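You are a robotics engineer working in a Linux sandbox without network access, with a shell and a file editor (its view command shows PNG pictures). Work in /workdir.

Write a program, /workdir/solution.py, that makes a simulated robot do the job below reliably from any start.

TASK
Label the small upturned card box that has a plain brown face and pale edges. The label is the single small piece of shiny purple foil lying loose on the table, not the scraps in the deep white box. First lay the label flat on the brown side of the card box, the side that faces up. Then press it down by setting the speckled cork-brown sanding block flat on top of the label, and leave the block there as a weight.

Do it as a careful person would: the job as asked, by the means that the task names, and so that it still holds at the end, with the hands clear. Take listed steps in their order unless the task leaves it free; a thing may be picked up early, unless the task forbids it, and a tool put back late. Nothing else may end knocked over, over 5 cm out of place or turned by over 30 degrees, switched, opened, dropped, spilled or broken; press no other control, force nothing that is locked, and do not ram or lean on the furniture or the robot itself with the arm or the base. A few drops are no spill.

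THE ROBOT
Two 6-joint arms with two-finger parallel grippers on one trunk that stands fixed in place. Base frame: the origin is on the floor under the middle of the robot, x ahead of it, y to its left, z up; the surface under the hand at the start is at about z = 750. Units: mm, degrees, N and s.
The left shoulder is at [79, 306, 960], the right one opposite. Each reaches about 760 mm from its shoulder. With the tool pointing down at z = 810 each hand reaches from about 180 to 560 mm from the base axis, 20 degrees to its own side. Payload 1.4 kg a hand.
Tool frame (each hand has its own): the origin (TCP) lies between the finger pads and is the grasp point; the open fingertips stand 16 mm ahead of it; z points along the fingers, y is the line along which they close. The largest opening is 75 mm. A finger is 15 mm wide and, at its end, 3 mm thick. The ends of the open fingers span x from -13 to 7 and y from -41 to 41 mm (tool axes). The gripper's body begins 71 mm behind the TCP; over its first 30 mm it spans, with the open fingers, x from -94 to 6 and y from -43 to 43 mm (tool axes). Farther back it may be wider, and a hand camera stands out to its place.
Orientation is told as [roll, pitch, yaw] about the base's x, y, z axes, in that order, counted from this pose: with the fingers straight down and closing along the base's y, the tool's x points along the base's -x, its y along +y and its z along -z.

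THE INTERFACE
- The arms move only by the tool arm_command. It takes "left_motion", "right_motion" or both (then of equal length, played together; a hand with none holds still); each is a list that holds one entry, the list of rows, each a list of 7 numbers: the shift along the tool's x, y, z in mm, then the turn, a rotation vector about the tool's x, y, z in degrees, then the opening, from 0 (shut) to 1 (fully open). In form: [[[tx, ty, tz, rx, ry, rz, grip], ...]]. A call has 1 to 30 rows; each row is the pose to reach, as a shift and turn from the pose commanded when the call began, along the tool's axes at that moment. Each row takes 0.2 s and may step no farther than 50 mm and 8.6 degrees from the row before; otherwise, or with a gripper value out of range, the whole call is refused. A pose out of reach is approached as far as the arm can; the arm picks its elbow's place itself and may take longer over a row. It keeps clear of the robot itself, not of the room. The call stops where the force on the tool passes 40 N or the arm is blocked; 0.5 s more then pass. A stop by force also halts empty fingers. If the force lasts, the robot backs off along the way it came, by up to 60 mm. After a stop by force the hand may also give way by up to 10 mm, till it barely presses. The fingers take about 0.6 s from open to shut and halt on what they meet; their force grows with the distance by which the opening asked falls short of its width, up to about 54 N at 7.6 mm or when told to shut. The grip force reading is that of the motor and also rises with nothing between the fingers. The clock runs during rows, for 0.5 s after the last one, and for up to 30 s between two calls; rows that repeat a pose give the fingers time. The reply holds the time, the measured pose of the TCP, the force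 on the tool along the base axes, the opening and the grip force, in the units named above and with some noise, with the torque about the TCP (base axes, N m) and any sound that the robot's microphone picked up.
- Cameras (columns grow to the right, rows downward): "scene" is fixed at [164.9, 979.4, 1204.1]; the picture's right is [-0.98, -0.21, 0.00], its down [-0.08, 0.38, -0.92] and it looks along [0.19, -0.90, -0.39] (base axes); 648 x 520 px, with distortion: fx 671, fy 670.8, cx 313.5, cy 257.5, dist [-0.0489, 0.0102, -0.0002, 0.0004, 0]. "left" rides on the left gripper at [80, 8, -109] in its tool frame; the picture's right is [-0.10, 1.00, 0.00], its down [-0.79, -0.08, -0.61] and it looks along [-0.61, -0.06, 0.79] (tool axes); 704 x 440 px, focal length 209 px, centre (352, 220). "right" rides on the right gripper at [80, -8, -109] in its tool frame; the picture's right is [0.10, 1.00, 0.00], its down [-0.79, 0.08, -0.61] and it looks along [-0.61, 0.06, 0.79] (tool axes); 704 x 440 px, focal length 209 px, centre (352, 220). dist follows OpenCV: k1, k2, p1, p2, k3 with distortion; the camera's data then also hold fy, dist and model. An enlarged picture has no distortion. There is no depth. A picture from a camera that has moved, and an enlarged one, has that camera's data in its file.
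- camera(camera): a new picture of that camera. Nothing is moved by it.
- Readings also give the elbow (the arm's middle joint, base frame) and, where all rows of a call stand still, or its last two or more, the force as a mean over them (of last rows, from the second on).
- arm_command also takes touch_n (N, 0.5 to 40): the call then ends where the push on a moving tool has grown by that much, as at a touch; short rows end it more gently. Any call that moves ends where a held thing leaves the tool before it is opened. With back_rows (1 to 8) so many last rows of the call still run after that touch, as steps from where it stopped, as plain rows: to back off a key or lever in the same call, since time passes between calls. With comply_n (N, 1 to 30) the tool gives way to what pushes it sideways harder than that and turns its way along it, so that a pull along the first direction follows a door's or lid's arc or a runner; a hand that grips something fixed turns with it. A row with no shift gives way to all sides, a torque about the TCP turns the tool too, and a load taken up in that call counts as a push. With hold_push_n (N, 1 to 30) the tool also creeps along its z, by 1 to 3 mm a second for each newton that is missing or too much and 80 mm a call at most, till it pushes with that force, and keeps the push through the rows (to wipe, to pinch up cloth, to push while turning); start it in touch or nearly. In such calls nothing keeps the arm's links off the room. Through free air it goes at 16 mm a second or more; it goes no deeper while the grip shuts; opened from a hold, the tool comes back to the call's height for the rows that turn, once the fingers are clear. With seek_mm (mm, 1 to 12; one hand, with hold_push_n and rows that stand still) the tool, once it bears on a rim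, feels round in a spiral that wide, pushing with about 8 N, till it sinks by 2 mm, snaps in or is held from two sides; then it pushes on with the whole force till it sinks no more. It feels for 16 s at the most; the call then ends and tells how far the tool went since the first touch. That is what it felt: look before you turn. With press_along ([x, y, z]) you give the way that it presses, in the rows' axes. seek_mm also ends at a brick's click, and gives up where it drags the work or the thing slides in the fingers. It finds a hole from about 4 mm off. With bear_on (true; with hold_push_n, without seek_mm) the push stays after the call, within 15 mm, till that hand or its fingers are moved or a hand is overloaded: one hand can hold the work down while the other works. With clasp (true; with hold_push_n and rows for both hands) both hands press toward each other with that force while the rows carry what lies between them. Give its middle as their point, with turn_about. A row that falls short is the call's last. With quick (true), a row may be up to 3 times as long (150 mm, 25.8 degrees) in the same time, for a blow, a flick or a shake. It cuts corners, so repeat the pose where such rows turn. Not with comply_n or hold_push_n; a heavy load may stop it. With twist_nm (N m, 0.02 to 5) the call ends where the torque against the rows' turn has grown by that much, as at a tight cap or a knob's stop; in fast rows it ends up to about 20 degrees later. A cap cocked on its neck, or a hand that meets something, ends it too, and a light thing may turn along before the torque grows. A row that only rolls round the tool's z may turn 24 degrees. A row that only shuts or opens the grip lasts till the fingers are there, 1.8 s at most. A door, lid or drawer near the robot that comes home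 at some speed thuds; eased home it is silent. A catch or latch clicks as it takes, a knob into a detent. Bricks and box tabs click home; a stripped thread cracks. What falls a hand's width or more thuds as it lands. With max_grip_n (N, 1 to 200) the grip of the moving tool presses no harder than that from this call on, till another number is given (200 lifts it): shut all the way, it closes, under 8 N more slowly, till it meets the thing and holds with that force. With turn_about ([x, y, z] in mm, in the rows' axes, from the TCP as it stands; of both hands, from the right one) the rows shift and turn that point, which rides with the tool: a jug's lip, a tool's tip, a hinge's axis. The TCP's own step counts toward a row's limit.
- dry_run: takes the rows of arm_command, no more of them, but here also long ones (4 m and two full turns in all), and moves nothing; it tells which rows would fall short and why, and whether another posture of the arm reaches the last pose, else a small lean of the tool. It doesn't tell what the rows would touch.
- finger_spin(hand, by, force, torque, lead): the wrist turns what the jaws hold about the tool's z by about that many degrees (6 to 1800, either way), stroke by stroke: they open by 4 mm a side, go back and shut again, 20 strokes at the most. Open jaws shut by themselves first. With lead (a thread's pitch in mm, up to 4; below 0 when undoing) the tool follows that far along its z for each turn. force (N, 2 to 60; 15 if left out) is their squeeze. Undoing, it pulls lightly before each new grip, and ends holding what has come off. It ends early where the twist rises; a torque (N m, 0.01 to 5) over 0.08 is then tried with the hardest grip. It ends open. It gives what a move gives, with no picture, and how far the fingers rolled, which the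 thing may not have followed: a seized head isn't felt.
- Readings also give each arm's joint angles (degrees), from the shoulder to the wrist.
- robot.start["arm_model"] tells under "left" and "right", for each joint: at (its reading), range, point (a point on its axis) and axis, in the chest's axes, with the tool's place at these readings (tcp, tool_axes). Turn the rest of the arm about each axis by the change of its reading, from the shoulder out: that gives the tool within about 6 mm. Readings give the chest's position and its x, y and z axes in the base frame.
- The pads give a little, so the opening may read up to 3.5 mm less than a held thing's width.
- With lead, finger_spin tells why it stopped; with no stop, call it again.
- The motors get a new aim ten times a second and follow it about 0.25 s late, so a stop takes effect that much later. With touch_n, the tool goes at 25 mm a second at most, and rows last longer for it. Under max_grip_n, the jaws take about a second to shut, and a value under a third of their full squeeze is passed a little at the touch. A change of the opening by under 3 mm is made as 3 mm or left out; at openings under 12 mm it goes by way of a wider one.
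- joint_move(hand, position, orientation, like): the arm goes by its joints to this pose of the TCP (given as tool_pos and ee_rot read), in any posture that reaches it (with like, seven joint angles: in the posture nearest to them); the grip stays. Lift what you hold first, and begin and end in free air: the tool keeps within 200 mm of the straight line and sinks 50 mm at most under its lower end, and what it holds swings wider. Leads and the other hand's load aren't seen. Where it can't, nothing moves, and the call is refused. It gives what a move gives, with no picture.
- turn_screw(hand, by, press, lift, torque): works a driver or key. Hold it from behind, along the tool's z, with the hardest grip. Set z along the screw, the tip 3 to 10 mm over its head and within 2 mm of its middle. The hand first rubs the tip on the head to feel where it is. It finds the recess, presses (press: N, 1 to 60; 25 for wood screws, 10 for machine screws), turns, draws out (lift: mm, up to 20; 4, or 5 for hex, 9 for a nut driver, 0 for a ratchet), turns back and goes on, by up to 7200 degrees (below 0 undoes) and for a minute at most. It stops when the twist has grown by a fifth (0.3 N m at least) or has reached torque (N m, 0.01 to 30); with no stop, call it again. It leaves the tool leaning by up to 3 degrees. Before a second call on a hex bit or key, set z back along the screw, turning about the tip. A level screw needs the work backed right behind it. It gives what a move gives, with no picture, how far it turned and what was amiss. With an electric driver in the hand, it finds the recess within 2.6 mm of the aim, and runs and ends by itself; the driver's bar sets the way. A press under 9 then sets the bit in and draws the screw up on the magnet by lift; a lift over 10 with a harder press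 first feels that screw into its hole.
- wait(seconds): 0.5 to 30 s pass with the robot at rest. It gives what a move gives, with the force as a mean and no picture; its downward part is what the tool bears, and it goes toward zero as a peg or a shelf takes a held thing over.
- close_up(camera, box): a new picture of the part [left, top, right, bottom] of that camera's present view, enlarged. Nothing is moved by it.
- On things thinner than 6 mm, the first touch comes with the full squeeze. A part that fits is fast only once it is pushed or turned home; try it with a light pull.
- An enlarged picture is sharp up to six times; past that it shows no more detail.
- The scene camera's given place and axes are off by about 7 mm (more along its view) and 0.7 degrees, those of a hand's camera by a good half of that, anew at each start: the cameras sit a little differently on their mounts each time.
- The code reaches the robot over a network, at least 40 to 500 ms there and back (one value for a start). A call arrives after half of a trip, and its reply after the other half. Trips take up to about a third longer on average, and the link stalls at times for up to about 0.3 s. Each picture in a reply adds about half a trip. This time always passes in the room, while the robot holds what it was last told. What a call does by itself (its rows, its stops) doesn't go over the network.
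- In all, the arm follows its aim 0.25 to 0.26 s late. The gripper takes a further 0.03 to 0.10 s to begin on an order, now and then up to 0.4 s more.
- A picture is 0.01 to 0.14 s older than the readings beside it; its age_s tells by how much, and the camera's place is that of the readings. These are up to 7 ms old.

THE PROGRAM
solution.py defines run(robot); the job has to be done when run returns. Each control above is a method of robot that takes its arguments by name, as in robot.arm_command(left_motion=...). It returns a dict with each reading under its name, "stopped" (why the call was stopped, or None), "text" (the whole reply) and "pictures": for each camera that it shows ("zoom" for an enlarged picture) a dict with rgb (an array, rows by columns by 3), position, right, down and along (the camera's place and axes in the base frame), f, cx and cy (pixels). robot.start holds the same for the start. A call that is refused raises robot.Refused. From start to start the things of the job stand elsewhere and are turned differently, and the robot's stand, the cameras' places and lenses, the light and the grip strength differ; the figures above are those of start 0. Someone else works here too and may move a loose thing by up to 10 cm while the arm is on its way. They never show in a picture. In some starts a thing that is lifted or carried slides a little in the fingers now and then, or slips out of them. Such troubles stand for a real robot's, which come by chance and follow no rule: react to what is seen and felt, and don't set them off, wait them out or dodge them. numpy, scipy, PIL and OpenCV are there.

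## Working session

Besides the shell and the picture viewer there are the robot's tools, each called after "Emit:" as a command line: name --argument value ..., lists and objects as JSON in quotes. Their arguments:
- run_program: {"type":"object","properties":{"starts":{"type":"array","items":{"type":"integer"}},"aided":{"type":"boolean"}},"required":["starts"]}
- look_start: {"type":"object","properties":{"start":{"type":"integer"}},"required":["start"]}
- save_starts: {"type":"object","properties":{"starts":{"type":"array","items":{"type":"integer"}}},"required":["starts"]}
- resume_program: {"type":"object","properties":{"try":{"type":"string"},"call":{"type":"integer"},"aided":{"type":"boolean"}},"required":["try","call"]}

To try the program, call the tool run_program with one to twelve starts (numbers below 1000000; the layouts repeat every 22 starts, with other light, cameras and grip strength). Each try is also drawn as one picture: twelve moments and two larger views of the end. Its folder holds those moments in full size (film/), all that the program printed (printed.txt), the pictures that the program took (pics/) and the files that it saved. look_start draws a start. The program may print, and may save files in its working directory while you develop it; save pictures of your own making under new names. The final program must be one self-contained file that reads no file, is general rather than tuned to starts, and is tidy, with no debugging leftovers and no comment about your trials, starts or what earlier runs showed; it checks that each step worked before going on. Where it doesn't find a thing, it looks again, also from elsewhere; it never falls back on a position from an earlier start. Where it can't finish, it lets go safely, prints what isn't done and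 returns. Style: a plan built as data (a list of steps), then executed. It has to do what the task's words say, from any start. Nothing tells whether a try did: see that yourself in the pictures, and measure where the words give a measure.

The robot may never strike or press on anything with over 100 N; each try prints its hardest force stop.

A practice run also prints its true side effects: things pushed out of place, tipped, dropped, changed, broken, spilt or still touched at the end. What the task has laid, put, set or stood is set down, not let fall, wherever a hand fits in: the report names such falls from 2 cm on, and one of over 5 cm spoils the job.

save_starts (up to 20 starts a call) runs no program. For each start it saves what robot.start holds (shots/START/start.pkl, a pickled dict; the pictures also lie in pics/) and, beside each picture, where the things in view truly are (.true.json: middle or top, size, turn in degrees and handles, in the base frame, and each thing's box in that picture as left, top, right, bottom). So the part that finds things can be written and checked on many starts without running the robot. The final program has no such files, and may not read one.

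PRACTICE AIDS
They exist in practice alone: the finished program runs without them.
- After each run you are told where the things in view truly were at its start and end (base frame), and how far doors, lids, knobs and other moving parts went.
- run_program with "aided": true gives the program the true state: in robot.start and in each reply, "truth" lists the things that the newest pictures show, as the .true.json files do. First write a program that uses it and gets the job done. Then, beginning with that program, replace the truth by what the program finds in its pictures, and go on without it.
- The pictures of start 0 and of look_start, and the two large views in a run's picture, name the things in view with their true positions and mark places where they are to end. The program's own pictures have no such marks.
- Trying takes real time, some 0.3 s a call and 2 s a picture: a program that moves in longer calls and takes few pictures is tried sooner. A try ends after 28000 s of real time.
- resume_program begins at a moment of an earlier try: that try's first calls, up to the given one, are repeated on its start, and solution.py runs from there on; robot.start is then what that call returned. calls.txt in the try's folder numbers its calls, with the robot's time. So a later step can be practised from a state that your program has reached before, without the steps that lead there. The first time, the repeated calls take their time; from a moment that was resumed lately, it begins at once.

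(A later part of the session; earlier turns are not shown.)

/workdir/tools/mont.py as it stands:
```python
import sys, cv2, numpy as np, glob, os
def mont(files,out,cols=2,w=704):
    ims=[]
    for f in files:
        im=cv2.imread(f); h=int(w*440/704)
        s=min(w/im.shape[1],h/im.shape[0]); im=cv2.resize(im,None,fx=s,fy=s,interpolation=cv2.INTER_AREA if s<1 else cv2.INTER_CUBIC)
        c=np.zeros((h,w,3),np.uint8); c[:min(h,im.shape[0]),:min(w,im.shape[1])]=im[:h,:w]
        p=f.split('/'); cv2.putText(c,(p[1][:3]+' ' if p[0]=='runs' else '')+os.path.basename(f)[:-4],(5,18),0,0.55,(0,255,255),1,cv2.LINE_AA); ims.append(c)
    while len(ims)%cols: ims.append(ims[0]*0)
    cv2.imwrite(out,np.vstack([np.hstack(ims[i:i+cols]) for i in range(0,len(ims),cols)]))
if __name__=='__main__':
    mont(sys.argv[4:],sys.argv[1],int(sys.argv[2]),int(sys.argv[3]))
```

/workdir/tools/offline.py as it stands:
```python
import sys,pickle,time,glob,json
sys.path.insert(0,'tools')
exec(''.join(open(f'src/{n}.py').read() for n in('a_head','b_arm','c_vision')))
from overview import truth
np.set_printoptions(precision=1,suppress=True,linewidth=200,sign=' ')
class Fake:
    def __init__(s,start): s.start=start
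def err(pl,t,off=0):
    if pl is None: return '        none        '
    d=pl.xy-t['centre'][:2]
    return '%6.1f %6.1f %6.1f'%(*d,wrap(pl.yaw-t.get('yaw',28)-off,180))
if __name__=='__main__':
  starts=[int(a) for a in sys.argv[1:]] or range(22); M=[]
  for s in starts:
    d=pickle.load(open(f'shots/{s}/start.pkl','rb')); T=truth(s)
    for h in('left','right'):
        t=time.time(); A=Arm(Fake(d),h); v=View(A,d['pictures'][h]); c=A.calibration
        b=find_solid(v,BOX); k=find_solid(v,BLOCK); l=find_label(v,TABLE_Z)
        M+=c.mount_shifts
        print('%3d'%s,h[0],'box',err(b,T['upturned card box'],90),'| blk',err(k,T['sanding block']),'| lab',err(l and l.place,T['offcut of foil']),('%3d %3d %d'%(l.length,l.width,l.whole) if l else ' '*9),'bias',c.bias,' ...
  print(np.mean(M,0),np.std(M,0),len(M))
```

```bash
cd /workdir; cat src/d_job.py; cat tools/x2.py tools/xh.py tools/build.sh
```

```text
# ---------------------------------------------------------------- handling

Grasp = namedtuple("Grasp", "hold hover spread closing opening press half_width measure")

GRASPS = {
    # The fingertips press on the foil and pinch up a low ridge; opening them on the box draws it flat again.
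    LABEL: Grasp(Hold((0.0, 0.0), 90.0, 1.0), hover=20.0, spread=22.0, closing=(17.0, 12.0, 8.0, 4.0, 0.0),
                 opening=(7.0, 14.0, 21.0, 28.0, 36.0), press=5.0, half_width=52.0, measure=label_hold),
    BLOCK: Grasp(Hold((4.0, 0.0), 0.0, 10.0), hover=34.0, spread=OPEN, closing=(68.0, 62.0, 50.0),
                 opening=(OPEN,), press=7.0, half_width=74.0, measure=block_hold),
}
Way = namedtuple("Way", "cost yaw pitch")

PITCHES = np.arange(0.0, 25.0, 3.0)
EASY_PITCH = 12.0
HAND_MIDDLE, HAND_LENGTH = 37.0, 105.0  # the hand at the height of the box, ahead of tips that are on the table
PARKING = {"left": (260.0, 340.0, 975.0), "right": (260.0, -330.0, 975.0)}
VANTAGE_POINTS = {"left": [(330.0, 230.0), (310.0, 420.0), (300.0, 60.0), (410.0, 300.0), (230.0, 250.0)],
                  "right": [(320.0, -80.0), (330.0, -240.0), (230.0, -120.0)]}
VANTAGE_Z = 950.0


class Job:
    """The two arms, what is known of the three things, and the moves that the steps are made of."""

    def __init__(self, robot):
        self.left, self.right = Arm(robot, "left"), Arm(robot, "right")
        self.places = {}
        self.origins = []  # places from which things were taken
        self.views = []
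        self.parked = set()
        for arm in (self.right, self.left):
            self.note(View(arm, robot.start["pictures"][arm.side]))

    # looking

    def note(self, view):
        """Take in what a picture shows; tell the places of the things in it that are not held."""
        arm, seen = view.arm, {}
        if arm.load is not None:
            self.check_load(view)
            view.hide_load()
        for thing in (BOX, BLOCK):
            if thing is not arm.load:
                seen[thing] = find_solid(view, thing, self.places.get(thing))
        if arm.load is not LABEL:
            sheet = find_label(view, seen[BOX] or self.places.get(BOX))
            seen[LABEL] = sheet and sheet.place
        seen = {thing: place for thing, place in seen.items() if place}
        self.places.update(seen)
        self.views = [*self.views[-3:], view]
        return seen

    def check_load(self, view):
        arm, thing = view.arm, view.arm.load
        hold = GRASPS[thing].measure(view)
        if hold is None:
            arm.let_go(OPEN)
            raise Setback(f"the {thing.name} is not in the hand")
        arm.hold = hold

    def look(self, arm):
        return self.note(arm.look())

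    def use(self, arm):
        """Get the other hand out of the way."""
        self.park(self.right if arm is self.left else self.left)
        self.parked.discard(arm)
        return arm

    def park(self, arm):
        if arm not in self.parked:
            x, y, z = PARKING[arm.side]
            arm.travel([*arm.position[:2], z], arm.yaw)
            arm.travel([x, y, z], 0.0, None if arm.load else 0.0)
            self.parked.add(arm)

    def locate(self, thing):
        """The thing's last known place; if there is none, both hands search the table."""
        for arm in (self.left, self.right):
            for xy in VANTAGE_POINTS[arm.side]:
                if thing in self.places:
                    break
                self.use(arm).travel([*xy, VANTAGE_Z], arm.heading(np.array(xy)), None if arm.load else 0.0)
                self.look(arm)
        if thing not in self.places:
            raise Setback(f"the {thing.name} is nowhere to be seen")
        return self.places[thing]

    def inspect(self, arm, thing, yaw=None):
        """Measure a thing's place from right above it, or from beside it if the block in the hand is in the way."""
        for _ in range(3):
            place = self.locate(thing)
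            stand = Place(place.xy, arm.heading(place.xy) if yaw is None else yaw, place.z + thing.height)
            sides = (-110.0, 110.0) if arm.load is BLOCK else (0.0,)
            stand = min((moved(stand, (25.0, side)) for side in sides), key=lambda stand: stand.xy.sum())
            self.use(arm).travel(above(stand, 70.0), stand.yaw, None if arm.load else 0.0)
            seen = self.look(arm).get(thing)
            if seen is None:
                del self.places[thing]
            elif distance(seen.xy, place.xy) < 45:
                return seen
        raise Setback(f"the {thing.name} is not where it seemed to be")

    # reaching

    def way_to(self, arm, thing, place, hold, pitches=PITCHES):
        """The yaw and pitch that suit the hand best for a thing at a place, or None if it cannot get there."""
        grasp, heading, box, ways = GRASPS[thing], arm.heading(place.xy), self.places.get(BOX), []
        first = hand_place(place, hold, heading).yaw
        for yaw in (first, first + 180):
            hand = hand_place(place, hold, yaw)
            body = rectangle(moved(hand, (HAND_MIDDLE, 0.0)), HAND_LENGTH, 2 * grasp.half_width)
            if box and place.z < BOX_TOP and gap(body[:, :2], rectangle(box, BOX.length, BOX.width)[:, :2]) < 0:
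                continue
            for pitch in pitches:
                if all(arm.reaches(above(hand, height), yaw, pitch) for height in (grasp.hover, -10.0)):
                    ways.append(Way(pitch + abs(wrap(yaw - heading + 15)) / 100, yaw, pitch))
                    break
        return min(ways, default=None)

    def way_to_pick(self, arm, thing):
        return self.way_to(arm, thing, self.places[thing], GRASPS[thing].hold)

    def hover_over(self, arm, thing):
        """Bring the open hand to rest just over a thing, by sight; tell where the thing lies."""
        grasp, place = GRASPS[thing], self.inspect(arm, thing)
        way = self.way_to_pick(arm, thing)
        if way is None:
            raise Setback(f"the {arm.side} hand cannot get at the {thing.name}")
        hand = hand_place(place, grasp.hold, way.yaw)
        arm.travel(above(hand), hand.yaw, way.pitch)
        for _ in range(4):
            arm.settle(above(hand, grasp.hover), hand.yaw, arm.CARRY)
            seen = self.look(arm).get(thing)
            if seen is None or distance(seen.xy, place.xy) > 25 or abs(wrap(seen.yaw - place.yaw, 180)) > 20:
                raise Setback(f"the {thing.name} has gone from under the hand")
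            hand = hand_place(seen, grasp.hold, hand.yaw)
            if distance(hand.xy, arm.position[:2]) < 4.5 and abs(wrap(hand.yaw - arm.yaw)) < 4:
                return seen
        raise Setback(f"the hand does not come to rest over the {thing.name}")

    def pick(self, arm, thing):
        """Take a thing from where it lies, lift it and see that it is held."""
        grasp, place = GRASPS[thing], self.hover_over(arm, thing)
        hand = hand_place(place, grasp.hold, arm.yaw)
        if thing is LABEL:
            arm.grip(grasp.spread)
            if not arm.touch_down(hand, grasp.press):
                raise Setback("the fingertips did not come to bear on the label")
            arm.calibration.learn_height(arm.linkage.pose(arm.joints)[0][2], hand.z)
        else:
            arm.move(above(hand), hand.yaw, arm.CREEP)
            if arm.position[2] > hand.z + 6:
                raise Setback(f"the fingers met something beside the {thing.name}")
        arm.grip(*grasp.closing)
        arm.load, arm.hold = thing, grasp.hold._replace(below=arm.position[2] - place.z)
        self.origins.append(self.places.pop(thing))
        arm.move(above(arm.place, 20.0), pace=arm.CREEP)
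        arm.rise()
        self.look(arm)

    def way_to_put(self, arm, place):
        way = self.way_to(arm, arm.load, place, arm.hold, [arm.pitch])
        if way is None:
            raise Setback(f"the {arm.side} hand cannot bring the {arm.load.name} to {np.round(place.xy)}")
        return way

    def put(self, arm, place, yaw):
        """Lower the held thing until it rests at a place, let go and lift the hand away."""
        thing, hand = arm.load, hand_place(place, arm.hold, yaw)
        if distance(arm.position[:2], hand.xy) > 60:
            arm.travel(above(hand), hand.yaw)
        arm.settle(above(hand, 22.0), hand.yaw)
        self.check_load(arm.look())
        hand = hand_place(place, arm.hold, yaw)
        if not arm.touch_down(hand, GRASPS[thing].press):
            raise Setback(f"the {thing.name} did not come to rest at the height of its place")
        if thing is BLOCK:
            arm.ease()
        arm.let_go(*GRASPS[thing].opening)
        self.places[thing] = place
        arm.move(above(arm.place, thing.height + 8), pace=arm.CREEP)
        arm.rise()
        arm.grip(OPEN)

    def free_place(self, arm, reachers):
        """A place for the held thing on bare cloth, well on the table, that these arms reach."""
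        thing, cell = arm.load, 5.0
        grid = table_grid(cell)
        bare = np.any([view.sample(view.cloth & ~view.hidden, grid, TABLE_Z) > 0.5 for view in self.views], axis=0)
        room = cell * cv2.distanceTransform(grown(shrunk(grown(bare, 1), 2), 1).astype(np.uint8), cv2.DIST_L2, 5)
        known = np.array([place.xy for place in (*self.origins, *self.places.values())])
        on_table = (grid[..., 0] > known[:, 0].min()) & (grid[..., 1] > known[:, 1].min()) \
            & (grid[..., 1] < known[:, 1].max() + 1)
        far = np.max([np.linalg.norm(grid - other.linkage.foot, axis=-1) for other in reachers], axis=0)
        merit = np.where(on_table & (room > thing.length / 2 + 10),
                         np.minimum(room, 90.0) - 0.5 * np.maximum(far - 440, 0), -np.inf)
        for _ in range(12):
            index = np.unravel_index(merit.argmax(), merit.shape)
            if merit[index] == -np.inf:
                break
            yaw = np.mean([other.heading(grid[index]) for other in reachers])
            place = Place(grid[index], yaw + arm.hold.turn, TABLE_Z)
            if self.way_to(arm, thing, place, arm.hold, [arm.pitch]) and all(
                    self.way_to(other, thing, place, GRASPS[thing].hold, [0.0, EASY_PITCH])
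                    for other in reachers if other is not arm):
                return place
            merit[np.linalg.norm(grid - grid[index], axis=-1) < 20] = -np.inf
        raise Setback(f"there is no free place on the table for the {thing.name}")

    def put_aside(self, arm, reachers):
        """Set what a hand holds on the table."""
        if arm.load is not None:
            self.use(arm).rise()
            self.look(arm)
            place = self.free_place(arm, reachers)
            self.put(arm, place, self.way_to_put(arm, place).yaw)

    def recover(self):
        """After a setback: lift the hands and see what they still hold."""
        for arm in (self.left, self.right):
            try:
                arm.rise()
                if arm.load is not None:
                    self.check_load(arm.look())
                elif arm.opening < OPEN:
                    arm.grip(OPEN)
            except (Setback, arm.robot.Refused) as trouble:
                print(f"recovering: {trouble}")

    # what has been achieved

    def is_at_hand(self, thing):
        """Whether both hands are free and the left one is well placed to take the thing."""
        if thing not in self.places or self.left.load or self.right.load:
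            return False
        left, right = (self.way_to_pick(arm, thing) for arm in (self.left, self.right))
        return bool(left) and left.pitch <= max(EASY_PITCH, right.pitch if right else np.inf)

    def label_is_laid(self):
        label, box = self.places.get(LABEL), self.places.get(BOX)
        return bool(label and box and label.z == BOX_TOP and lies_on(box, label.xy, margin=28.0))

    def block_is_set(self):
        block = self.places.get(BLOCK)
        return bool(self.label_is_laid() and block and block.z >= BOX_TOP)


# ---------------------------------------------------------------- the steps

def find_box(job):
    job.inspect(job.left, BOX)


def bring_near(job, thing):
    """If a thing lies too far off for the left hand, the right one sets it down between the two."""
    job.put_aside(job.left, [job.left])
    if job.right.load is None:
        job.locate(thing)
        if job.is_at_hand(thing):
            return
        job.pick(job.right, thing)
    job.put_aside(job.right, [job.left, job.right])
    job.inspect(job.right, thing)


def pick_up(job, thing):
    job.pick(job.left, thing)


def lay_label(job):
    arm = job.left
    yaw = job.way_to_put(arm, job.locate(BOX)._replace(z=BOX_TOP)).yaw
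    box = job.inspect(arm, BOX, yaw)
    job.put(arm, box._replace(z=BOX_TOP), yaw)
    job.inspect(arm, LABEL, yaw)


def weigh_down(job):
    arm = job.left
    yaw = job.way_to_put(arm, job.places[LABEL]).yaw
    job.inspect(arm, BOX, yaw)
    if not job.label_is_laid():
        raise Setback("the label no longer lies on the box")
    job.put(arm, job.places[LABEL], yaw)
    arm.look()


def clear_hands(job):
    job.park(job.left)
    job.park(job.right)


Step = namedtuple("Step", "name action arguments achieved")

PLAN = [
    Step("find the card box", find_box, (), lambda job: BOX in job.places),
    Step("bring the label within reach", bring_near, (LABEL,), lambda job: job.is_at_hand(LABEL)),
    Step("pick up the label", pick_up, (LABEL,), lambda job: job.left.load is LABEL),
    Step("lay the label on the box", lay_label, (), Job.label_is_laid),
    Step("bring the block within reach", bring_near, (BLOCK,),
         lambda job: job.label_is_laid() and job.is_at_hand(BLOCK)),
    Step("pick up the block", pick_up, (BLOCK,), lambda job: job.label_is_laid() and job.left.load is BLOCK),
    Step("set the block on the label", weigh_down, (), Job.block_is_set),
    Step("take the hands clear", clear_hands, (), lambda job: job.block_is_set() and len(job.parked) == 2),
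]
MOST_SETBACKS = 5


def run(robot):
    job, index, setbacks = Job(robot), 0, 0
    while index < len(PLAN):
        step = PLAN[index]
        try:
            step.action(job, *step.arguments)
            if not step.achieved(job):
                raise Setback("the check afterwards failed")
            index += 1
        except (Setback, robot.Refused) as trouble:
            print(f"{step.name}: {trouble}")
            job.recover()
            index = max((i + 1 for i, step in enumerate(PLAN) if step.achieved(job)), default=0)
            setbacks += 1
            if setbacks > MOST_SETBACKS:
                print("Not done:", "; ".join(step.name for step in PLAN[index:]))
                return
    print("Done: the label lies on the box, under the sanding block.")

def _zoom(job, cam, p, half):
    r = job.left.robot
    if cam == 'scene':
        c = r.start['pictures'][cam]; d = np.array(p) - c['position']; z = d @ c['along']
        u = c['cx'] + c['f'] * d @ c['right'] / z; v = c['cy'] + c['f'] * d @ c['down'] / z
    else: u, v = 352, 195
    r.close_up(camera=cam, box=[int(u - half * 1.5), int(v - half), int(u + half * 1.5), int(v + half)])
def _snap(job, tag, scene=True):
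    _zoom(job, 'left', None, 55)
    if scene: _zoom(job, 'scene', job.left.position, 42)
    _p('SNAP', tag, _tr(LABEL), _S['truth'][LABEL].get('own_corners'), 'top', _S['truth'][LABEL].get('top_z'))
def _hover(job, turn=90.0, off=(0.0, 0.0)):
    arm = job.left
    job.inspect(arm, BOX); place = job.inspect(arm, LABEL)
    hold = Hold(off, turn, 0.0)
    hand = hand_place(place, hold, -62 if turn == 90 else 28)
    arm.travel(above(hand), hand.yaw); arm.settle(above(hand, 20), hand.yaw, arm.CARRY, 4.0)
    hand = hand_place(job.look(arm)[LABEL], hold, hand.yaw)
    return arm, hand
def _run(robot):
    job = Job(robot); arm = job.left; job.inspect(arm, BOX)
    GRASPS[LABEL] = GRASPS[LABEL]._replace(press=13.0)
    g = Arm.grip
    def grip(a, *o):
        if len(o) > 2:
            _zoom(job, 'left', None, 55); g(a, *o[:2]); _zoom(job, 'left', None, 55); g(a, *o[2:]); _zoom(job, 'left', None, 55)
        else: g(a, *o)
    Arm.grip = grip
    for c in range(2):
        try:
            job.pick(arm, LABEL); lay_label(job)
            _p('##### laid', _tr(LABEL))
        except Setback as e: _p('!!!!!', e); job.recover()

def _zoom(job, cam, p, half):
    r = job.left.robot
    if cam == 'scene':
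        c = r.start['pictures'][cam]; d = np.array(p) - c['position']; z = d @ c['along']
        u = c['cx'] + c['f'] * d @ c['right'] / z; v = c['cy'] + c['f'] * d @ c['down'] / z
    else: u, v = 352, 195
    r.close_up(camera=cam, box=[int(u - half * 1.5), int(v - half), int(u + half * 1.5), int(v + half)])
def _snap(job, tag, scene=True):
    _zoom(job, 'left', None, 55)
    if scene: _zoom(job, 'scene', job.left.position, 42)
    _p('SNAP', tag, _tr(LABEL), _S['truth'][LABEL].get('own_corners'), 'top', _S['truth'][LABEL].get('top_z'))
def _hover(job, turn=90.0, off=(0.0, 0.0)):
    arm = job.left
    job.inspect(arm, BOX); place = job.inspect(arm, LABEL)
    hold = Hold(off, turn, 0.0)
    hand = hand_place(place, hold, -62 if turn == 90 else 28)
    arm.travel(above(hand), hand.yaw); arm.settle(above(hand, 20), hand.yaw, arm.CARRY, 4.0)
    hand = hand_place(job.look(arm)[LABEL], hold, hand.yaw)
    return arm, hand
#!/bin/sh
cd /workdir
cat src/a_head.py src/b_arm.py src/c_vision.py src/d_job.py > solution.py
[ "$1" = dev ] && cat tools/dev.py $2 >> solution.py
python3 -m py_compile solution.py && wc -l solution.py
```

```bash
cd /workdir; cat src/c_vision.py; cat tools/dev.py; cat tools/pin.sh tools/pinch.py
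```

```text
# ---------------------------------------------------------------- seeing

def grown(mask, radius):
    disc = cv2.getStructuringElement(cv2.MORPH_ELLIPSE, (2 * radius + 1, 2 * radius + 1))
    return cv2.dilate(mask.astype(np.uint8), disc) > 0


def shrunk(mask, radius):
    return ~grown(~mask, radius)


def table_grid(cell):
    """Points all over the work area, as rows along x and columns along y."""
    return np.stack(np.meshgrid(*(np.arange(*span, cell) for span in WORK_AREA.T), indexing="ij"), axis=-1)


class View:
    """A picture of a hand's camera, sorted into colours, with the geometry to measure in it."""

    FINGERTIP = (6.5, 1.9, -0.5)  # the corner that the camera sees: tool x, y beyond the opening, z

    def __init__(self, arm, picture):
        self.arm, self.joints = arm, arm.joints
        self.focal, self.centre = picture["f"], np.array([picture["cx"], picture["cy"]])
        self.shape = picture["rgb"].shape[:2]
        rgb = cv2.GaussianBlur(picture["rgb"].astype(np.float32), (0, 0), 0.8) + 2
        rgb /= self._white(rgb)
        red, green, blue = np.log(rgb).transpose(2, 0, 1)
        self.brightness = rgb.max(axis=2)
        self.purple = (red - green > 0.3) & (blue - green > 0.3) & (self.brightness > 0.1)
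        self.brown = ((red - blue > 0.45) & (red - green > 0.19) & (red - green < 0.52) & (green - blue > 0.12)
                      & (green - blue < 0.75) & (self.brightness > 0.3))
        self.pale = (np.abs(red - blue) < 0.45) & (self.brightness > 0.38) & ~self.purple
        self.cloth = self.pale & (np.abs(red - blue) < 0.22) & (np.abs(red - green) < 0.12)
        self.dark = (self.brightness <= 0.38) & (np.abs(red - blue) < 0.45) & ~self.purple
        self.grain = np.abs(cv2.GaussianBlur(red, (0, 0), 0.8) - cv2.GaussianBlur(red, (0, 0), 2.5))
        self.hidden = self.dark.copy()
        if arm.load is None and arm.width > OPEN - 2:
            self._learn_mount()

    def hide_load(self):
        """Leave out of account the part of the picture that the held thing covers."""
        covered = self.region(cuboid(self.arm.load, held_place(self.arm.place, self.arm.hold)))
        self.hidden |= grown(covered, 8)

    def _white(self, rgb):
        """Colour of the tablecloth, against which all other colours are judged."""
        samples = self.sample(rgb, table_grid(10.0), TABLE_Z).reshape(-1, 3)
        samples = samples[samples.min(axis=1) > 25]
        tint = np.log(samples[:, :2] / samples[:, 1:])
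        samples = samples[(np.abs(tint - [-0.04, 0.0]) < 0.15).all(axis=1)]
        if len(samples) > 60:
            self.arm.white = np.median(samples[samples[:, 1] > 0.65 * np.percentile(samples[:, 1], 95)], axis=0)
        return np.percentile(rgb, 85, axis=(0, 1)) if self.arm.white is None else self.arm.white

    def camera(self, bias=None):
        position, axes = self.arm.pose(self.joints, bias)
        return position + axes @ self.arm.calibration.mount, axes @ self.arm.calibration.camera_axes

    def project(self, points, bias=None):
        origin, axes = self.camera(bias)
        local = (np.asarray(points) - origin) @ axes
        return self.centre + self.focal * local[..., :2] / np.maximum(local[..., 2:], 1.0)

    def on_level(self, pixels, z):
        """Where the lines of sight through these pixels meet a level plane."""
        origin, axes = self.camera()
        rays = np.c_[(pixels - self.centre) / self.focal, np.ones(len(pixels))] @ axes.T
        return origin[:2] + rays[:, :2] * (z - origin[2]) / np.minimum(rays[:, 2:], -1e-3)

    def sample(self, image, grid, z):
        """The image as a map from above, of a level plane; 0 where the picture does not show it."""
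        pixels = self.project(np.dstack([grid, np.full(grid.shape[:2], z)])).astype(np.float32)
        return cv2.remap(image.astype(np.float32), np.clip(pixels, -9, 9999), None, cv2.INTER_LINEAR)

    def region(self, points):
        """Mask of what a convex body with these corners covers."""
        mask = np.zeros(self.shape, np.uint8)
        cv2.fillConvexPoly(mask, np.int32(np.round(np.clip(hull(self.project(points)), -9999, 9999))), 1)
        return mask > 0

    def _learn_mount(self):
        """Find how the camera sits on the hand from where it sees the two fingertips."""
        calibration, equations, values = self.arm.calibration, [], []
        right, down, along = calibration.camera_axes.T
        for side in (-1, 1):
            x, outward, z = self.FINGERTIP
            tip = np.array([x, side * (self.arm.width / 2 + outward), z]) - calibration.nominal_mount
            pixel = self._fingertip(self.centre + self.focal * np.array([tip @ right, tip @ down]) / (tip @ along))
            if pixel is None:
                return
            for axis, slope in zip((right, down), (pixel - self.centre) / self.focal):
                equations.append(axis - slope * along)
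                values.append(equations[-1] @ tip)
        shift = np.linalg.lstsq(np.array(equations), np.array(values), rcond=None)[0]
        if np.linalg.norm(shift) < 15 and np.abs(np.array(equations) @ shift - values).max() < 0.8:
            calibration.mount_shifts.append(shift)

    def _fingertip(self, near, reach=26, zoom=4):
        """The point of the dark finger that rises into a window round `near`, if it stands out clearly."""
        left, top = np.int32(near) - reach
        window = np.s_[top:top + 2 * reach, left:left + 2 * reach]
        light = cv2.resize(np.where(self.purple, 1.0, self.brightness)[window], None, fx=zoom, fy=zoom,
                           interpolation=cv2.INTER_CUBIC)
        level = 0.5 * (np.percentile(light[-8 * zoom:], 8) + np.percentile(light, 60))
        labels = cv2.connectedComponents((light < level).astype(np.uint8), connectivity=4)[1]
        rising = labels[-1][labels[-1] > 0]
        if level < 0.3 or not len(rising):
            return None
        rows, columns = np.nonzero(labels == np.bincount(rising).argmax())
        end, neck = columns[rows < rows.min() + 2 * zoom], columns[rows < rows.min() + 9 * zoom]
        if not 2 * zoom < rows.min() < (2 * reach - 10) * zoom or np.ptp(end) > 8 * zoom or np.ptp(neck) > 17 * zoom:
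            return None
        return np.array([left, top]) + (np.array([end.mean(), rows.min() - 0.5]) + 0.5) / zoom - 0.5


def outline_points(thing, place):
    """Corners of the part of a thing that shows as one brown patch."""
    if thing is BOX:
        return rectangle(place, BOX.length - 2 * PALE_EDGE, BOX.width - 2 * PALE_EDGE, BOX.height)
    return cuboid(thing, place)


def likely_places(view, thing, patch, z, count=4, cell=4.0):
    """Places where a map from above shows a patch of the size of the thing's top."""
    grid = table_grid(cell)
    seen = view.sample(np.where(view.hidden, 0.0, np.where(patch, 1.0, -1.0)), grid, z + thing.height)
    span = np.arange(-88.0, 89.0, cell)
    around = np.stack(np.meshgrid(span, span, indexing="ij"), axis=-1)
    yaws, scores = np.arange(0.0, 180.0, 7.5), []
    for yaw in yaws:
        out = (np.abs(offset_in(Place(0.0, yaw, z), around)) - [thing.length / 2, thing.width / 2]).max(axis=-1)
        inside, ring = out < -2, (out > 2) & (out < 14)
        kernel = inside / inside.sum() - 0.7 * ring / ring.sum()
        scores.append(cv2.filter2D(seen, -1, kernel, borderType=cv2.BORDER_CONSTANT))
    best, best_yaw = np.max(scores, axis=0), yaws[np.argmax(scores, axis=0)]
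    for _ in range(count):
        index = np.unravel_index(best.argmax(), best.shape)
        if best[index] < 0.5:
            return
        yield Place(grid[index], best_yaw[index], z)
        best[np.linalg.norm(grid - grid[index], axis=-1) < 45] = 0


Fit = namedtuple("Fit", "place bias spread support doubt")


def fit_outline(view, thing, patch, edge, guess):
    """Fit the thing's outline, and with it the hand's bias, to the edge of the patch found at `guess`.

    `support` is the share of the outline that lies on that edge, `doubt` the share in plain view that does not.
    """
    calibration = view.arm.calibration
    labels = cv2.connectedComponents(patch.astype(np.uint8), connectivity=4)[1]
    covered = np.bincount(labels[view.region(outline_points(thing, guess)) & patch], minlength=1)
    if covered.max() < 150:
        return None
    patch = np.isin(labels, np.flatnonzero(covered > 0.15 * covered.max()))
    contours = cv2.findContours(patch.astype(np.uint8), cv2.RETR_EXTERNAL, cv2.CHAIN_APPROX_NONE)[0]
    points = np.vstack(contours)[:, 0]
    points = points[edge[points[:, 1], points[:, 0]]].astype(float)
    origin, axes = view.camera()
    per_mm = view.focal / max(40.0, ([*guess.xy, guess.z + thing.height] - origin) @ axes[:, 2])

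    def outline(state):
        return hull(view.project(outline_points(thing, Place(state[:2], state[2], guess.z)), state[3:]))

    def misfit(state, chosen):
        return beyond(outline(state), chosen).max(axis=1) + 0.45

    start = np.r_[guess.xy, guess.yaw, calibration.bias]
    prior = np.diag([30.0 ** -2, 30.0 ** -2, 20.0 ** -2, 0, 0, 0])
    prior[3:, 3:] = np.linalg.inv(calibration.spread + calibration.DRIFT)
    state, noise = start.copy(), 0.35 if thing is BOX else 1.2
    for gate in (14, 11, 8, 6, 4, 3, 2, 1.5, 1.5):
        gate = max(gate * per_mm, 2.0)
        chosen = points[np.abs(misfit(state, points)) < gate]
        if len(chosen) < 30:
            return None
        errors = misfit(state, chosen)
        slopes = np.column_stack([(misfit(state + 0.01 * unit, chosen) - errors) / 0.01 for unit in np.eye(6)])
        weights = 16 / (len(chosen) * max(noise, gate / 6) ** 2) / (1 + (3 * errors / gate) ** 2)
        information = slopes.T @ (weights[:, None] * slopes) + prior
        state = state - np.linalg.solve(information, slopes.T @ (weights * errors) + prior @ (state - start))

    place, corners = Place(state[:2], state[2], guess.z), outline(state)
    if np.abs(corners).max() > 3000:
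        return None
    rim = np.vstack([np.linspace(a, b, int(distance(a, b) / 2) + 2)
                     for a, b in zip(corners, np.roll(corners, -1, axis=0))])
    on_edge = np.linalg.norm(rim[:, None] - chosen, axis=-1).min(axis=1) < 2 + noise + 0.5 * per_mm
    pixels = np.clip(np.int32(np.round(rim)), 0, np.subtract(view.shape[::-1], 1))
    in_view = ~blind_spots(view)[pixels[:, 1], pixels[:, 0]]
    inside = np.zeros(view.shape, np.uint8)
    cv2.fillConvexPoly(inside, np.int32(corners), 1)
    inside = shrunk(inside > 0, 3) & ~grown(view.hidden | view.purple, 3)
    unfilled = 1 - patch[inside].mean() if inside.any() else 1.0
    return Fit(place, state[3:], np.linalg.inv(information)[3:, 3:], on_edge.mean(),
               max((in_view & ~on_edge).mean(), unfilled))


def blind_spots(view):
    """Where an outline cannot be judged: beside what is hidden or purple, and at the picture's border."""
    blind = grown(view.hidden | view.purple, 3)
    blind[:3] = blind[-3:] = blind[:, :3] = blind[:, -3:] = True
    return blind


def fit_solid(view, thing, z, expected=None):
    """The best fit of the box or the block, or None. Where it is expected, a smaller part of its outline will do."""
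    patch = grown(shrunk(view.brown & ~view.hidden, 1), 1)
    edge = grown(view.pale, 3) & ~blind_spots(view)
    fit = expected and fit_outline(view, thing, patch, edge, expected)
    if fit and fit.support > 0.3 and fit.doubt < 0.25 * fit.support:
        return fit
    fits = [fit_outline(view, thing, patch, edge, guess) for guess in likely_places(view, thing, patch, z)]
    fits = [fit for fit in fits if fit and fit.support > 0.6 and fit.doubt < 0.25]
    return max(fits, key=lambda fit: fit.support - fit.doubt, default=None)


def find_solid(view, thing, expected=None):
    """The place of the box or the block on the table, or None. The hand's calibration learns from it."""
    fit = fit_solid(view, thing, TABLE_Z, expected)
    if fit is None:
        return None
    calibration, hand_xy = view.arm.calibration, view.arm.pose(view.joints)[0][:2]
    calibration.bias, calibration.spread = fit.bias, fit.spread
    twist = calibration.twist
    if fit.support > 0.6:
        calibration.learn_twist(thing, hand_xy, fit.place)
    twist = calibration.twist - twist
    return Place(hand_xy + spin(twist)[:2, :2] @ (fit.place.xy - hand_xy), fit.place.yaw + twist, fit.place.z)


Sheet = namedtuple("Sheet", "place length width outline")


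def purple_patches(view):
    """Outlines of the purple patches that lie by themselves; scraps among other foils are passed over."""
    purple = view.purple & ~view.hidden
    count, labels = cv2.connectedComponents(grown(purple, 3).astype(np.uint8))
    for index in np.flatnonzero(np.bincount(labels[purple], minlength=count) >= 40):
        patch = (labels == index) & purple
        ring = grown(patch, 9) & ~grown(patch, 4) & ~view.hidden
        if ring.any() and (view.pale | view.brown)[ring].mean() > 0.8:
            yield hull(np.argwhere(patch)[:, ::-1]).astype(float)


def sheet_on(view, pixels, z):
    """The sheet that has this outline in the picture, if it lies at the height z."""
    outline = view.on_level(pixels, z + LABEL.height)
    middle, sides, yaw = cv2.minAreaRect(outline.astype(np.float32))
    place = Place(np.array(middle), yaw + (90 if sides[1] > sides[0] else 0), z)
    return Sheet(place, max(sides), min(sides), outline)


def lies_on(box, xy, margin=0.0):
    return bool((np.abs(offset_in(box, xy)) < [BOX.length / 2 - margin, BOX.width / 2 - margin]).all())


def find_label(view, box):
    """The purple sheet on the box or on the table, or None."""
    sheets = []
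    for pixels in purple_patches(view):
        sheet = sheet_on(view, pixels, BOX_TOP)
        if box is None or not lies_on(box, sheet.place.xy):
            sheet = sheet_on(view, pixels, TABLE_Z)
        if 20 < sheet.length < 1.5 * LABEL.length and (np.clip(sheet.place.xy, *WORK_AREA) == sheet.place.xy).all():
            sheets.append(sheet)
    return max(sheets, key=lambda sheet: sheet.length * sheet.width, default=None)


def label_hold(view):
    """How the label lies between the fingertips, or None if it is not there."""
    arm = view.arm
    hand = arm.place
    near = view.region(cuboid(LABEL._replace(length=90.0, width=100.0), moved(hand, (0.0, 0.0), 90.0)))
    pixels = np.argwhere(view.purple & near)[:, ::-1]
    if len(pixels) < 200:
        return None
    extent = offset_in(hand, sheet_on(view, hull(pixels).astype(float), hand.z).outline)
    low, high = extent.min(axis=0), extent.max(axis=0)
    if (low > -4).any() or (high < 4).any() or (high - low).max() < 0.6 * LABEL.length:
        return None
    return arm.hold._replace(offset=(low + high) / 2)


def block_hold(view):
    """How the block lies in the fingers, or None if they are empty."""
    arm = view.arm
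    if abs(arm.width - (BLOCK.width - 2)) > 5:
        return None
    expected = held_place(arm.place, arm.hold)
    fit = fit_solid(view, BLOCK, expected.z, expected)
    if fit is None or distance(fit.place.xy, expected.xy) > 30:
        return arm.hold
    return arm.hold._replace(offset=np.array([offset_in(arm.place, fit.place.xy)[0], 0.0]))




# ================= DEV WRAPPER =================
import pickle, time, traceback
np.set_printoptions(precision=1, suppress=True, linewidth=220, sign=' ')
_L = open('dev.txt', 'w'); _LOG = []; _VIEWS = []; _S = dict(truth={}, t=0, n=0)
def _p(*a):
    print('%3d %5.1f' % (_S['n'], _S['t']), *a, file=_L, flush=True)
def _truth(o):
    for t in o.get('truth') or []:
        if t['name'] == 'offcut of foil' and t['centre'][2] > 900 and t['centre'][0] > 380 and t['centre'][1] < -100: continue
        for k, th in (('offcut of foil', LABEL), ('upturned card box', BOX), ('sanding block', BLOCK)):
            if t['name'] == k: _S['truth'][th] = t
def _tr(th):
    t = _S['truth'].get(th)
    if not t: return ''
    if th is LABEL:
        c = t.get('own_corners') or t.get('corners') or []
        return 'foil%s z%s open%s' % (t['centre'], [round(q[2]) for q in c], t.get('lies_open'))
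    return '%s%s y%s ft%s' % (th.name[:4], t['centre'], t.get('yaw'), t.get('foot_top_z'))
class _Robot:
    def __init__(s, r): s.r = r; s.start = r.start; s.Refused = r.Refused; _truth(r.start); _LOG.append(dict(r.start))
    def __getattr__(s, n):
        def f(**k):
            o = getattr(s.r, n)(**k); _S['n'] += 1; _S['t'] = o.get('t', _S['t']); _truth(o); _S['last'] = o
            _LOG.append({**o, 'call': (n, k)}); return o
        return f
def _wrap(cls, name, after):
    f = getattr(cls, name) if not isinstance(cls, dict) else cls[name]
    def g(*a, **k):
        r = f(*a, **k); after(r, *a, **k); return r
    if isinstance(cls, dict): cls[name] = g
    else: setattr(cls, name, g)
def _F(a): return np.array(_S['last'][a.side + '_ft_force'])
_wrap(Arm, 'move', lambda r, a, p, yaw=None, pace=36: _p(a.side[0], 'move', np.array(p, float), 'y%.0f p%.0f v%d' % (a.yaw, a.pitch, pace), 'err', a.position - p, 'dy%.1f' % (0 if yaw is None else wrap(a.yaw - yaw)), 'F', _F(a), 'w%.1f' % a.width, _tr(a.load) if a.load else ''))
_wrap(Arm, 'grip', lambda r, a, *o: _p(a.side[0], 'grip', o[-1], 'w', a.width, 'f', a.squeeze, a.position, _tr(LABEL), _tr(BLOCK)))
_wrap(Calibration, 'learn_height', lambda r, c, a, b: _p('   learn_height', c.bias))
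_fo = fit_outline
def _note(r, job, view):
    a = view.arm; c = a.calibration; s = ''
    for th, pl in r.items():
        t = _S['truth'].get(th)
        s += ' %s' % th.name[:4] + (str(np.r_[pl.xy - t['centre'][:2], wrap(pl.yaw - t.get('yaw', 28) - (90 if th is BOX else 0), 180)]) if t else '@' + str(np.r_[pl.xy, pl.yaw])) + ('^' if pl.z > 760 else '')
    _p(a.side[0], 'LOOK', s, '| b', c.bias, 'sd', np.sqrt(np.diag(c.spread)), 'tw%.1f' % c.twist, 'm', c.mount - c.nominal_mount, len(c.mount_shifts), ('hold %s %.1f' % (np.array(a.hold.offset), a.hold.below)) if a.hold else '')
_wrap(Job, 'note', _note)
_vi = View.__init__
def _vinit(v, arm, pic):
    import copy
    c = arm.calibration
    _VIEWS.append(dict(n=_S['n'], side=arm.side, pic=pic, joints=arm.joints.copy(), width=arm.width, pitch=arm.pitch, load=arm.load and arm.load.name, hold=arm.hold and tuple(arm.hold), white=arm.white,
                       cal={k: copy.deepcopy(x) for k, x in c.__dict__.items() if k != 'sightings'}, truth={k.name: x for k, x in _S['truth'].items()},
                       places={k.name: tuple(x) for k, x in _S['job'].places.items()} if 'job' in _S else {}))
    _vi(v, arm, pic)
View.__init__ = _vinit
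_ji = Job.__init__
def _jinit(j, r):
    _ji(j, r); _S['job'] = j
Job.__init__ = _jinit
def _step(s):
    def act(job, *a):
        _p('=====', s.name)
        try: s.action(job, *a)
        except Exception as e:
            _p('!!!!!', repr(e)); raise
    return s._replace(action=act)
PLAN[:] = [_step(s) for s in PLAN]
_run = run
def run(robot):
    try: _run(_Robot(robot))
    except Exception: traceback.print_exc(); _p(traceback.format_exc())
    finally:
        _p('END', _tr(LABEL), _tr(BOX), _tr(BLOCK))
        pickle.dump(dict(start={k: v for k, v in _LOG[0].items()}, views=_VIEWS, log=[{k: v for k, v in o.items() if k != 'pictures'} for o in _LOG]), open('dev.pkl', 'wb'))
for d in "$@"; do echo "--- $d"; grep -E "#####|!!!|grip (0.0|36.0|[2-6][0-9].0 w .* open0)|v5 err \[.* [4-9]\.[0-9]\]|v5 err \[.* 1[0-9]\.[0-9]\]|hold \[" $d/dev.txt | sed -E 's/sand\[.*//; s/\| b .* hold/hold/; s/move \[[^]]*\] y[-0-9]+ p[0-9]+ v5//; s/dy[-0-9.]+//; s/w[0-9.]+ foil.*//; s/ +/ /g' | cut -c1-150; done
import sys,pickle
sys.path.insert(0,'tools')
from offline import *
for r in sys.argv[1:]:
    d=pickle.load(open(r+'/dev.pkl','rb')); A=Arm(Fake(d['start']),'left'); log=d['log']
    for i,o in enumerate(log):
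        if 'call' in o and 'left_motion' in o['call'][1]:
            rows=o['call'][1]['left_motion'][0]
            if rows[-1][6]==0 and log[i-1].get('left_grip_width',0)>10:
                v=[v for v in d['views'] if v['n']<i and v['side']=='left'][-1]; A.calibration.__dict__.update(v['cal'])
                out=[]
                for q in (log[i-1],o):
                    A._take(q); p,ax=A.pose(); out.append('roll %5.1f pitch %5.1f M %s F %s'%(np.degrees(ax[2,1]),np.degrees(ax[2,0]),np.round(ax.T@q['left_moment'],2).tolist()[:2],ax.T@q['left_ft_force']))
                print(r[5:],i,*out,'w',o['left_grip_width'],'b',v['cal']['bias'],'t%.1f'%(o['t']-log[i-1]['t']))
```

```bash
cd /workdir; sh tools/pin.sh runs/013_start12 runs/013_start14 runs/013_start7 | grep -v LOOK | cut -c1-220; python3 tools/pinch.py runs/013_start12 runs/013_start14 runs/013_start7; ls runs/013_start12/pics | head -60
```

```text
--- runs/013_start12
 11 17.9 l err [-1.8 0.3 14.8] F [-2.3 2.3 11.2] w21.8 
 15 22.1 l grip 0.0 w 0.0 f 43.2 [ 270.2 57.3 751.2] foil[278.0, 55.0, 756.0] z[760, 764, 760, 767] open0.82 
 20 28.1 !!!!! the label is not in the hand
 28 39.9 l grip 22.0 w 22.5 f 0.1 [ 274. 58.1 770.6] foil[285.0, 61.0, 756.0] z[766, 769, 762, 761] open0.8 
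 29 42.7 l err [-0.9 -0.8 15.1] F [-1. 0.8 13.1] w22.3 
 33 50.5 l grip 0.0 w 1.6 f 17.3 [ 272.3 57.5 751.1] foil[286.0, 58.0, 756.0] z[773, 750, 762, 768] open0.6 
 38 56.3 !!!!! the label is not in the hand
--- runs/013_start14
 11 22.3 l err [-1.8 0.6 15.4] F [-3.8 2.1 11.6] w21.7 
 15 31.6 l grip 0.0 w 1.4 f 21.9 [ 371. 156.4 751.3] foil[376.0, 157.0, 754.0] z[763, 760, 770, 762] open0.7 
 24 46.8 l err [-0.3 0.7 12.9] F [ 0.4 -0.8 10.9] 
 25 48.8 l err [-0.1 0.8 15.3] F [ 0.5 -1.8 12.1] 
 29 53.4 l grip 36.0 w 35.6 f 0.0 [ 411.8 285.4 820.4] foil[404.0, 283.0, 823.0] z[831, 826, 832, 828] open0.85 
 35 60.5 ##### laid foil[401.0, 286.0, 823.0] z[833, 826, 834, 830] open0.82
 41 75.7 l grip 22.0 w 21.9 f 0.1 [ 398.6 285.4 837.3] foil[401.0, 286.0, 823.0] z[833, 826, 834, 830] open0.82 
 42 78.8 l err [-0.5 1.5 12.8] F [-3.2 -1.4 10.7] w21.8 
 43 80.8 l err [-0.3 1.2 15.3] F [-1. -1.1 12. ] w21.8 
 47 89.9 l grip 0.0 w 1.6 f 16.5 [ 402.5 287.4 820. ] foil[406.0, 287.0, 824.0] z[830, 824, 836, 832] open0.54 
 56 102.8 l err [-0.3 0.9 13.2] F [-0.1 -0.9 10.4] 
 60 106.6 l grip 36.0 w 35.9 f 0.1 [ 409. 284.2 820.4] foil[403.0, 283.0, 823.0] z[829, 826, 830, 827] open0.76 
 66 113.5 ##### laid foil[402.0, 285.0, 823.0] z[829, 828, 833, 830] open0.73
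--- runs/013_start7
 11 21.1 l err [-2.3 1.4 14.2] F [-1.3 0.3 16.3] w22.0 
 15 29.1 l grip 0.0 w 1.4 f 22.9 [ 319.7 205. 750.8] foil[325.0, 203.0, 757.0] z[770, 761, 770, 775] open0.64 
 24 41.7 l err [-3.1 1.6 12.1] F [-1.2 -1.2 15.3] 
 25 43.5 l err [-3. 1.9 14.3] F [-4.3 -1.8 18.3] 
 29 47.5 l grip 36.0 w 35.6 f 0.0 [ 292.2 301.3 820.3] foil[283.0, 292.0, 823.0] z[837, 831, 834, 819] open0.82 
 35 53.2 ##### laid foil[283.0, 291.0, 823.0] z[839, 831, 833, 825] open0.81
 43 67.1 l grip 22.0 w 22.3 f 0.0 [ 283.1 294.3 837. ] foil[283.0, 291.0, 823.0] z[839, 831, 833, 825] open0.81 
 44 69.7 l err [-1.7 0.5 11.7] F [-0.2 -3.3 16.4] w22.0 
 45 71.5 l err [-1.5 0.7 14. ] F [-4. -2.9 19.7] w22.0 
 49 79.5 l grip 0.0 w 1.4 f 24.6 [ 285.6 297.8 819.8] foil[287.0, 294.0, 824.0] z[833, 825, 832, 831] open0.52 
 58 90.4 l err [-1.7 0.4 12.2] F [-2.4 -1.9 15.8] 
 59 92.2 l err [-1.5 0.8 14.5] F [-3.5 -1.8 17.4] 
 63 110.3 l grip 36.0 w 36.0 f 0.0 [ 294.8 295.2 820.1] foil[288.0, 289.0, 823.0] z[833, 826, 833, 819] open0.72 
 69 116.0 ##### laid foil[287.0, 290.0, 823.0] z[833, 829, 832, 821] open0.65
000_left.json
000_left.png
000_right.json
000_right.png
000_scene.json
000_scene.png
005_left.json
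005_left.png
007_left.json
007_left.png
011_left.json
011_left.png
014_zoom.json
014_zoom.png
017_zoom.json
017_zoom.png
019_zoom.json
019_zoom.png
023_left.json
023_left.png
026_left.json
026_left.png
029_left.json
029_left.png
032_left.json
032_left.png
036_zoom.json
036_zoom.png
038_zoom.json
038_zoom.png
041_zoom.json
041_zoom.png
044_left.json
044_left.png
```

```bash
cd /workdir; python3 tools/mont.py view/m.png 3 600 runs/013_start12/pics/*zoom*.png runs/013_start14/pics/*zoom*.png 2>&1 | tail -1; ls runs/013_start14/pics/*zoom*.png; python3 -c "
import json
t=json.load(open('shots/0/pics/000_left.true.json')) if False else None
"; ls shots | head -30; ls shots/0 shots/0/*; cat start0/pics/*.true.json 2>/dev/null | head -50
```

```text
runs/013_start14/pics/016_zoom.png
runs/013_start14/pics/018_zoom.png
runs/013_start14/pics/021_zoom.png
runs/013_start14/pics/034_zoom.png
runs/013_start14/pics/036_zoom.png
runs/013_start14/pics/038_zoom.png
runs/013_start14/pics/056_zoom.png
runs/013_start14/pics/058_zoom.png
runs/013_start14/pics/061_zoom.png
runs/013_start14/pics/072_zoom.png
runs/013_start14/pics/074_zoom.png
runs/013_start14/pics/076_zoom.png
0
1
10
11
12
13
14
15
16
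17
18
19
2
20
21
3
4
5
6
7
8
9
shots/0/start.pkl

shots/0:
pics
start.pkl

shots/0/pics:
000_left.json
000_left.png
000_left.true.json
000_right.json
000_right.png
000_right.true.json
000_scene.json
000_scene.png
000_scene.true.json
```

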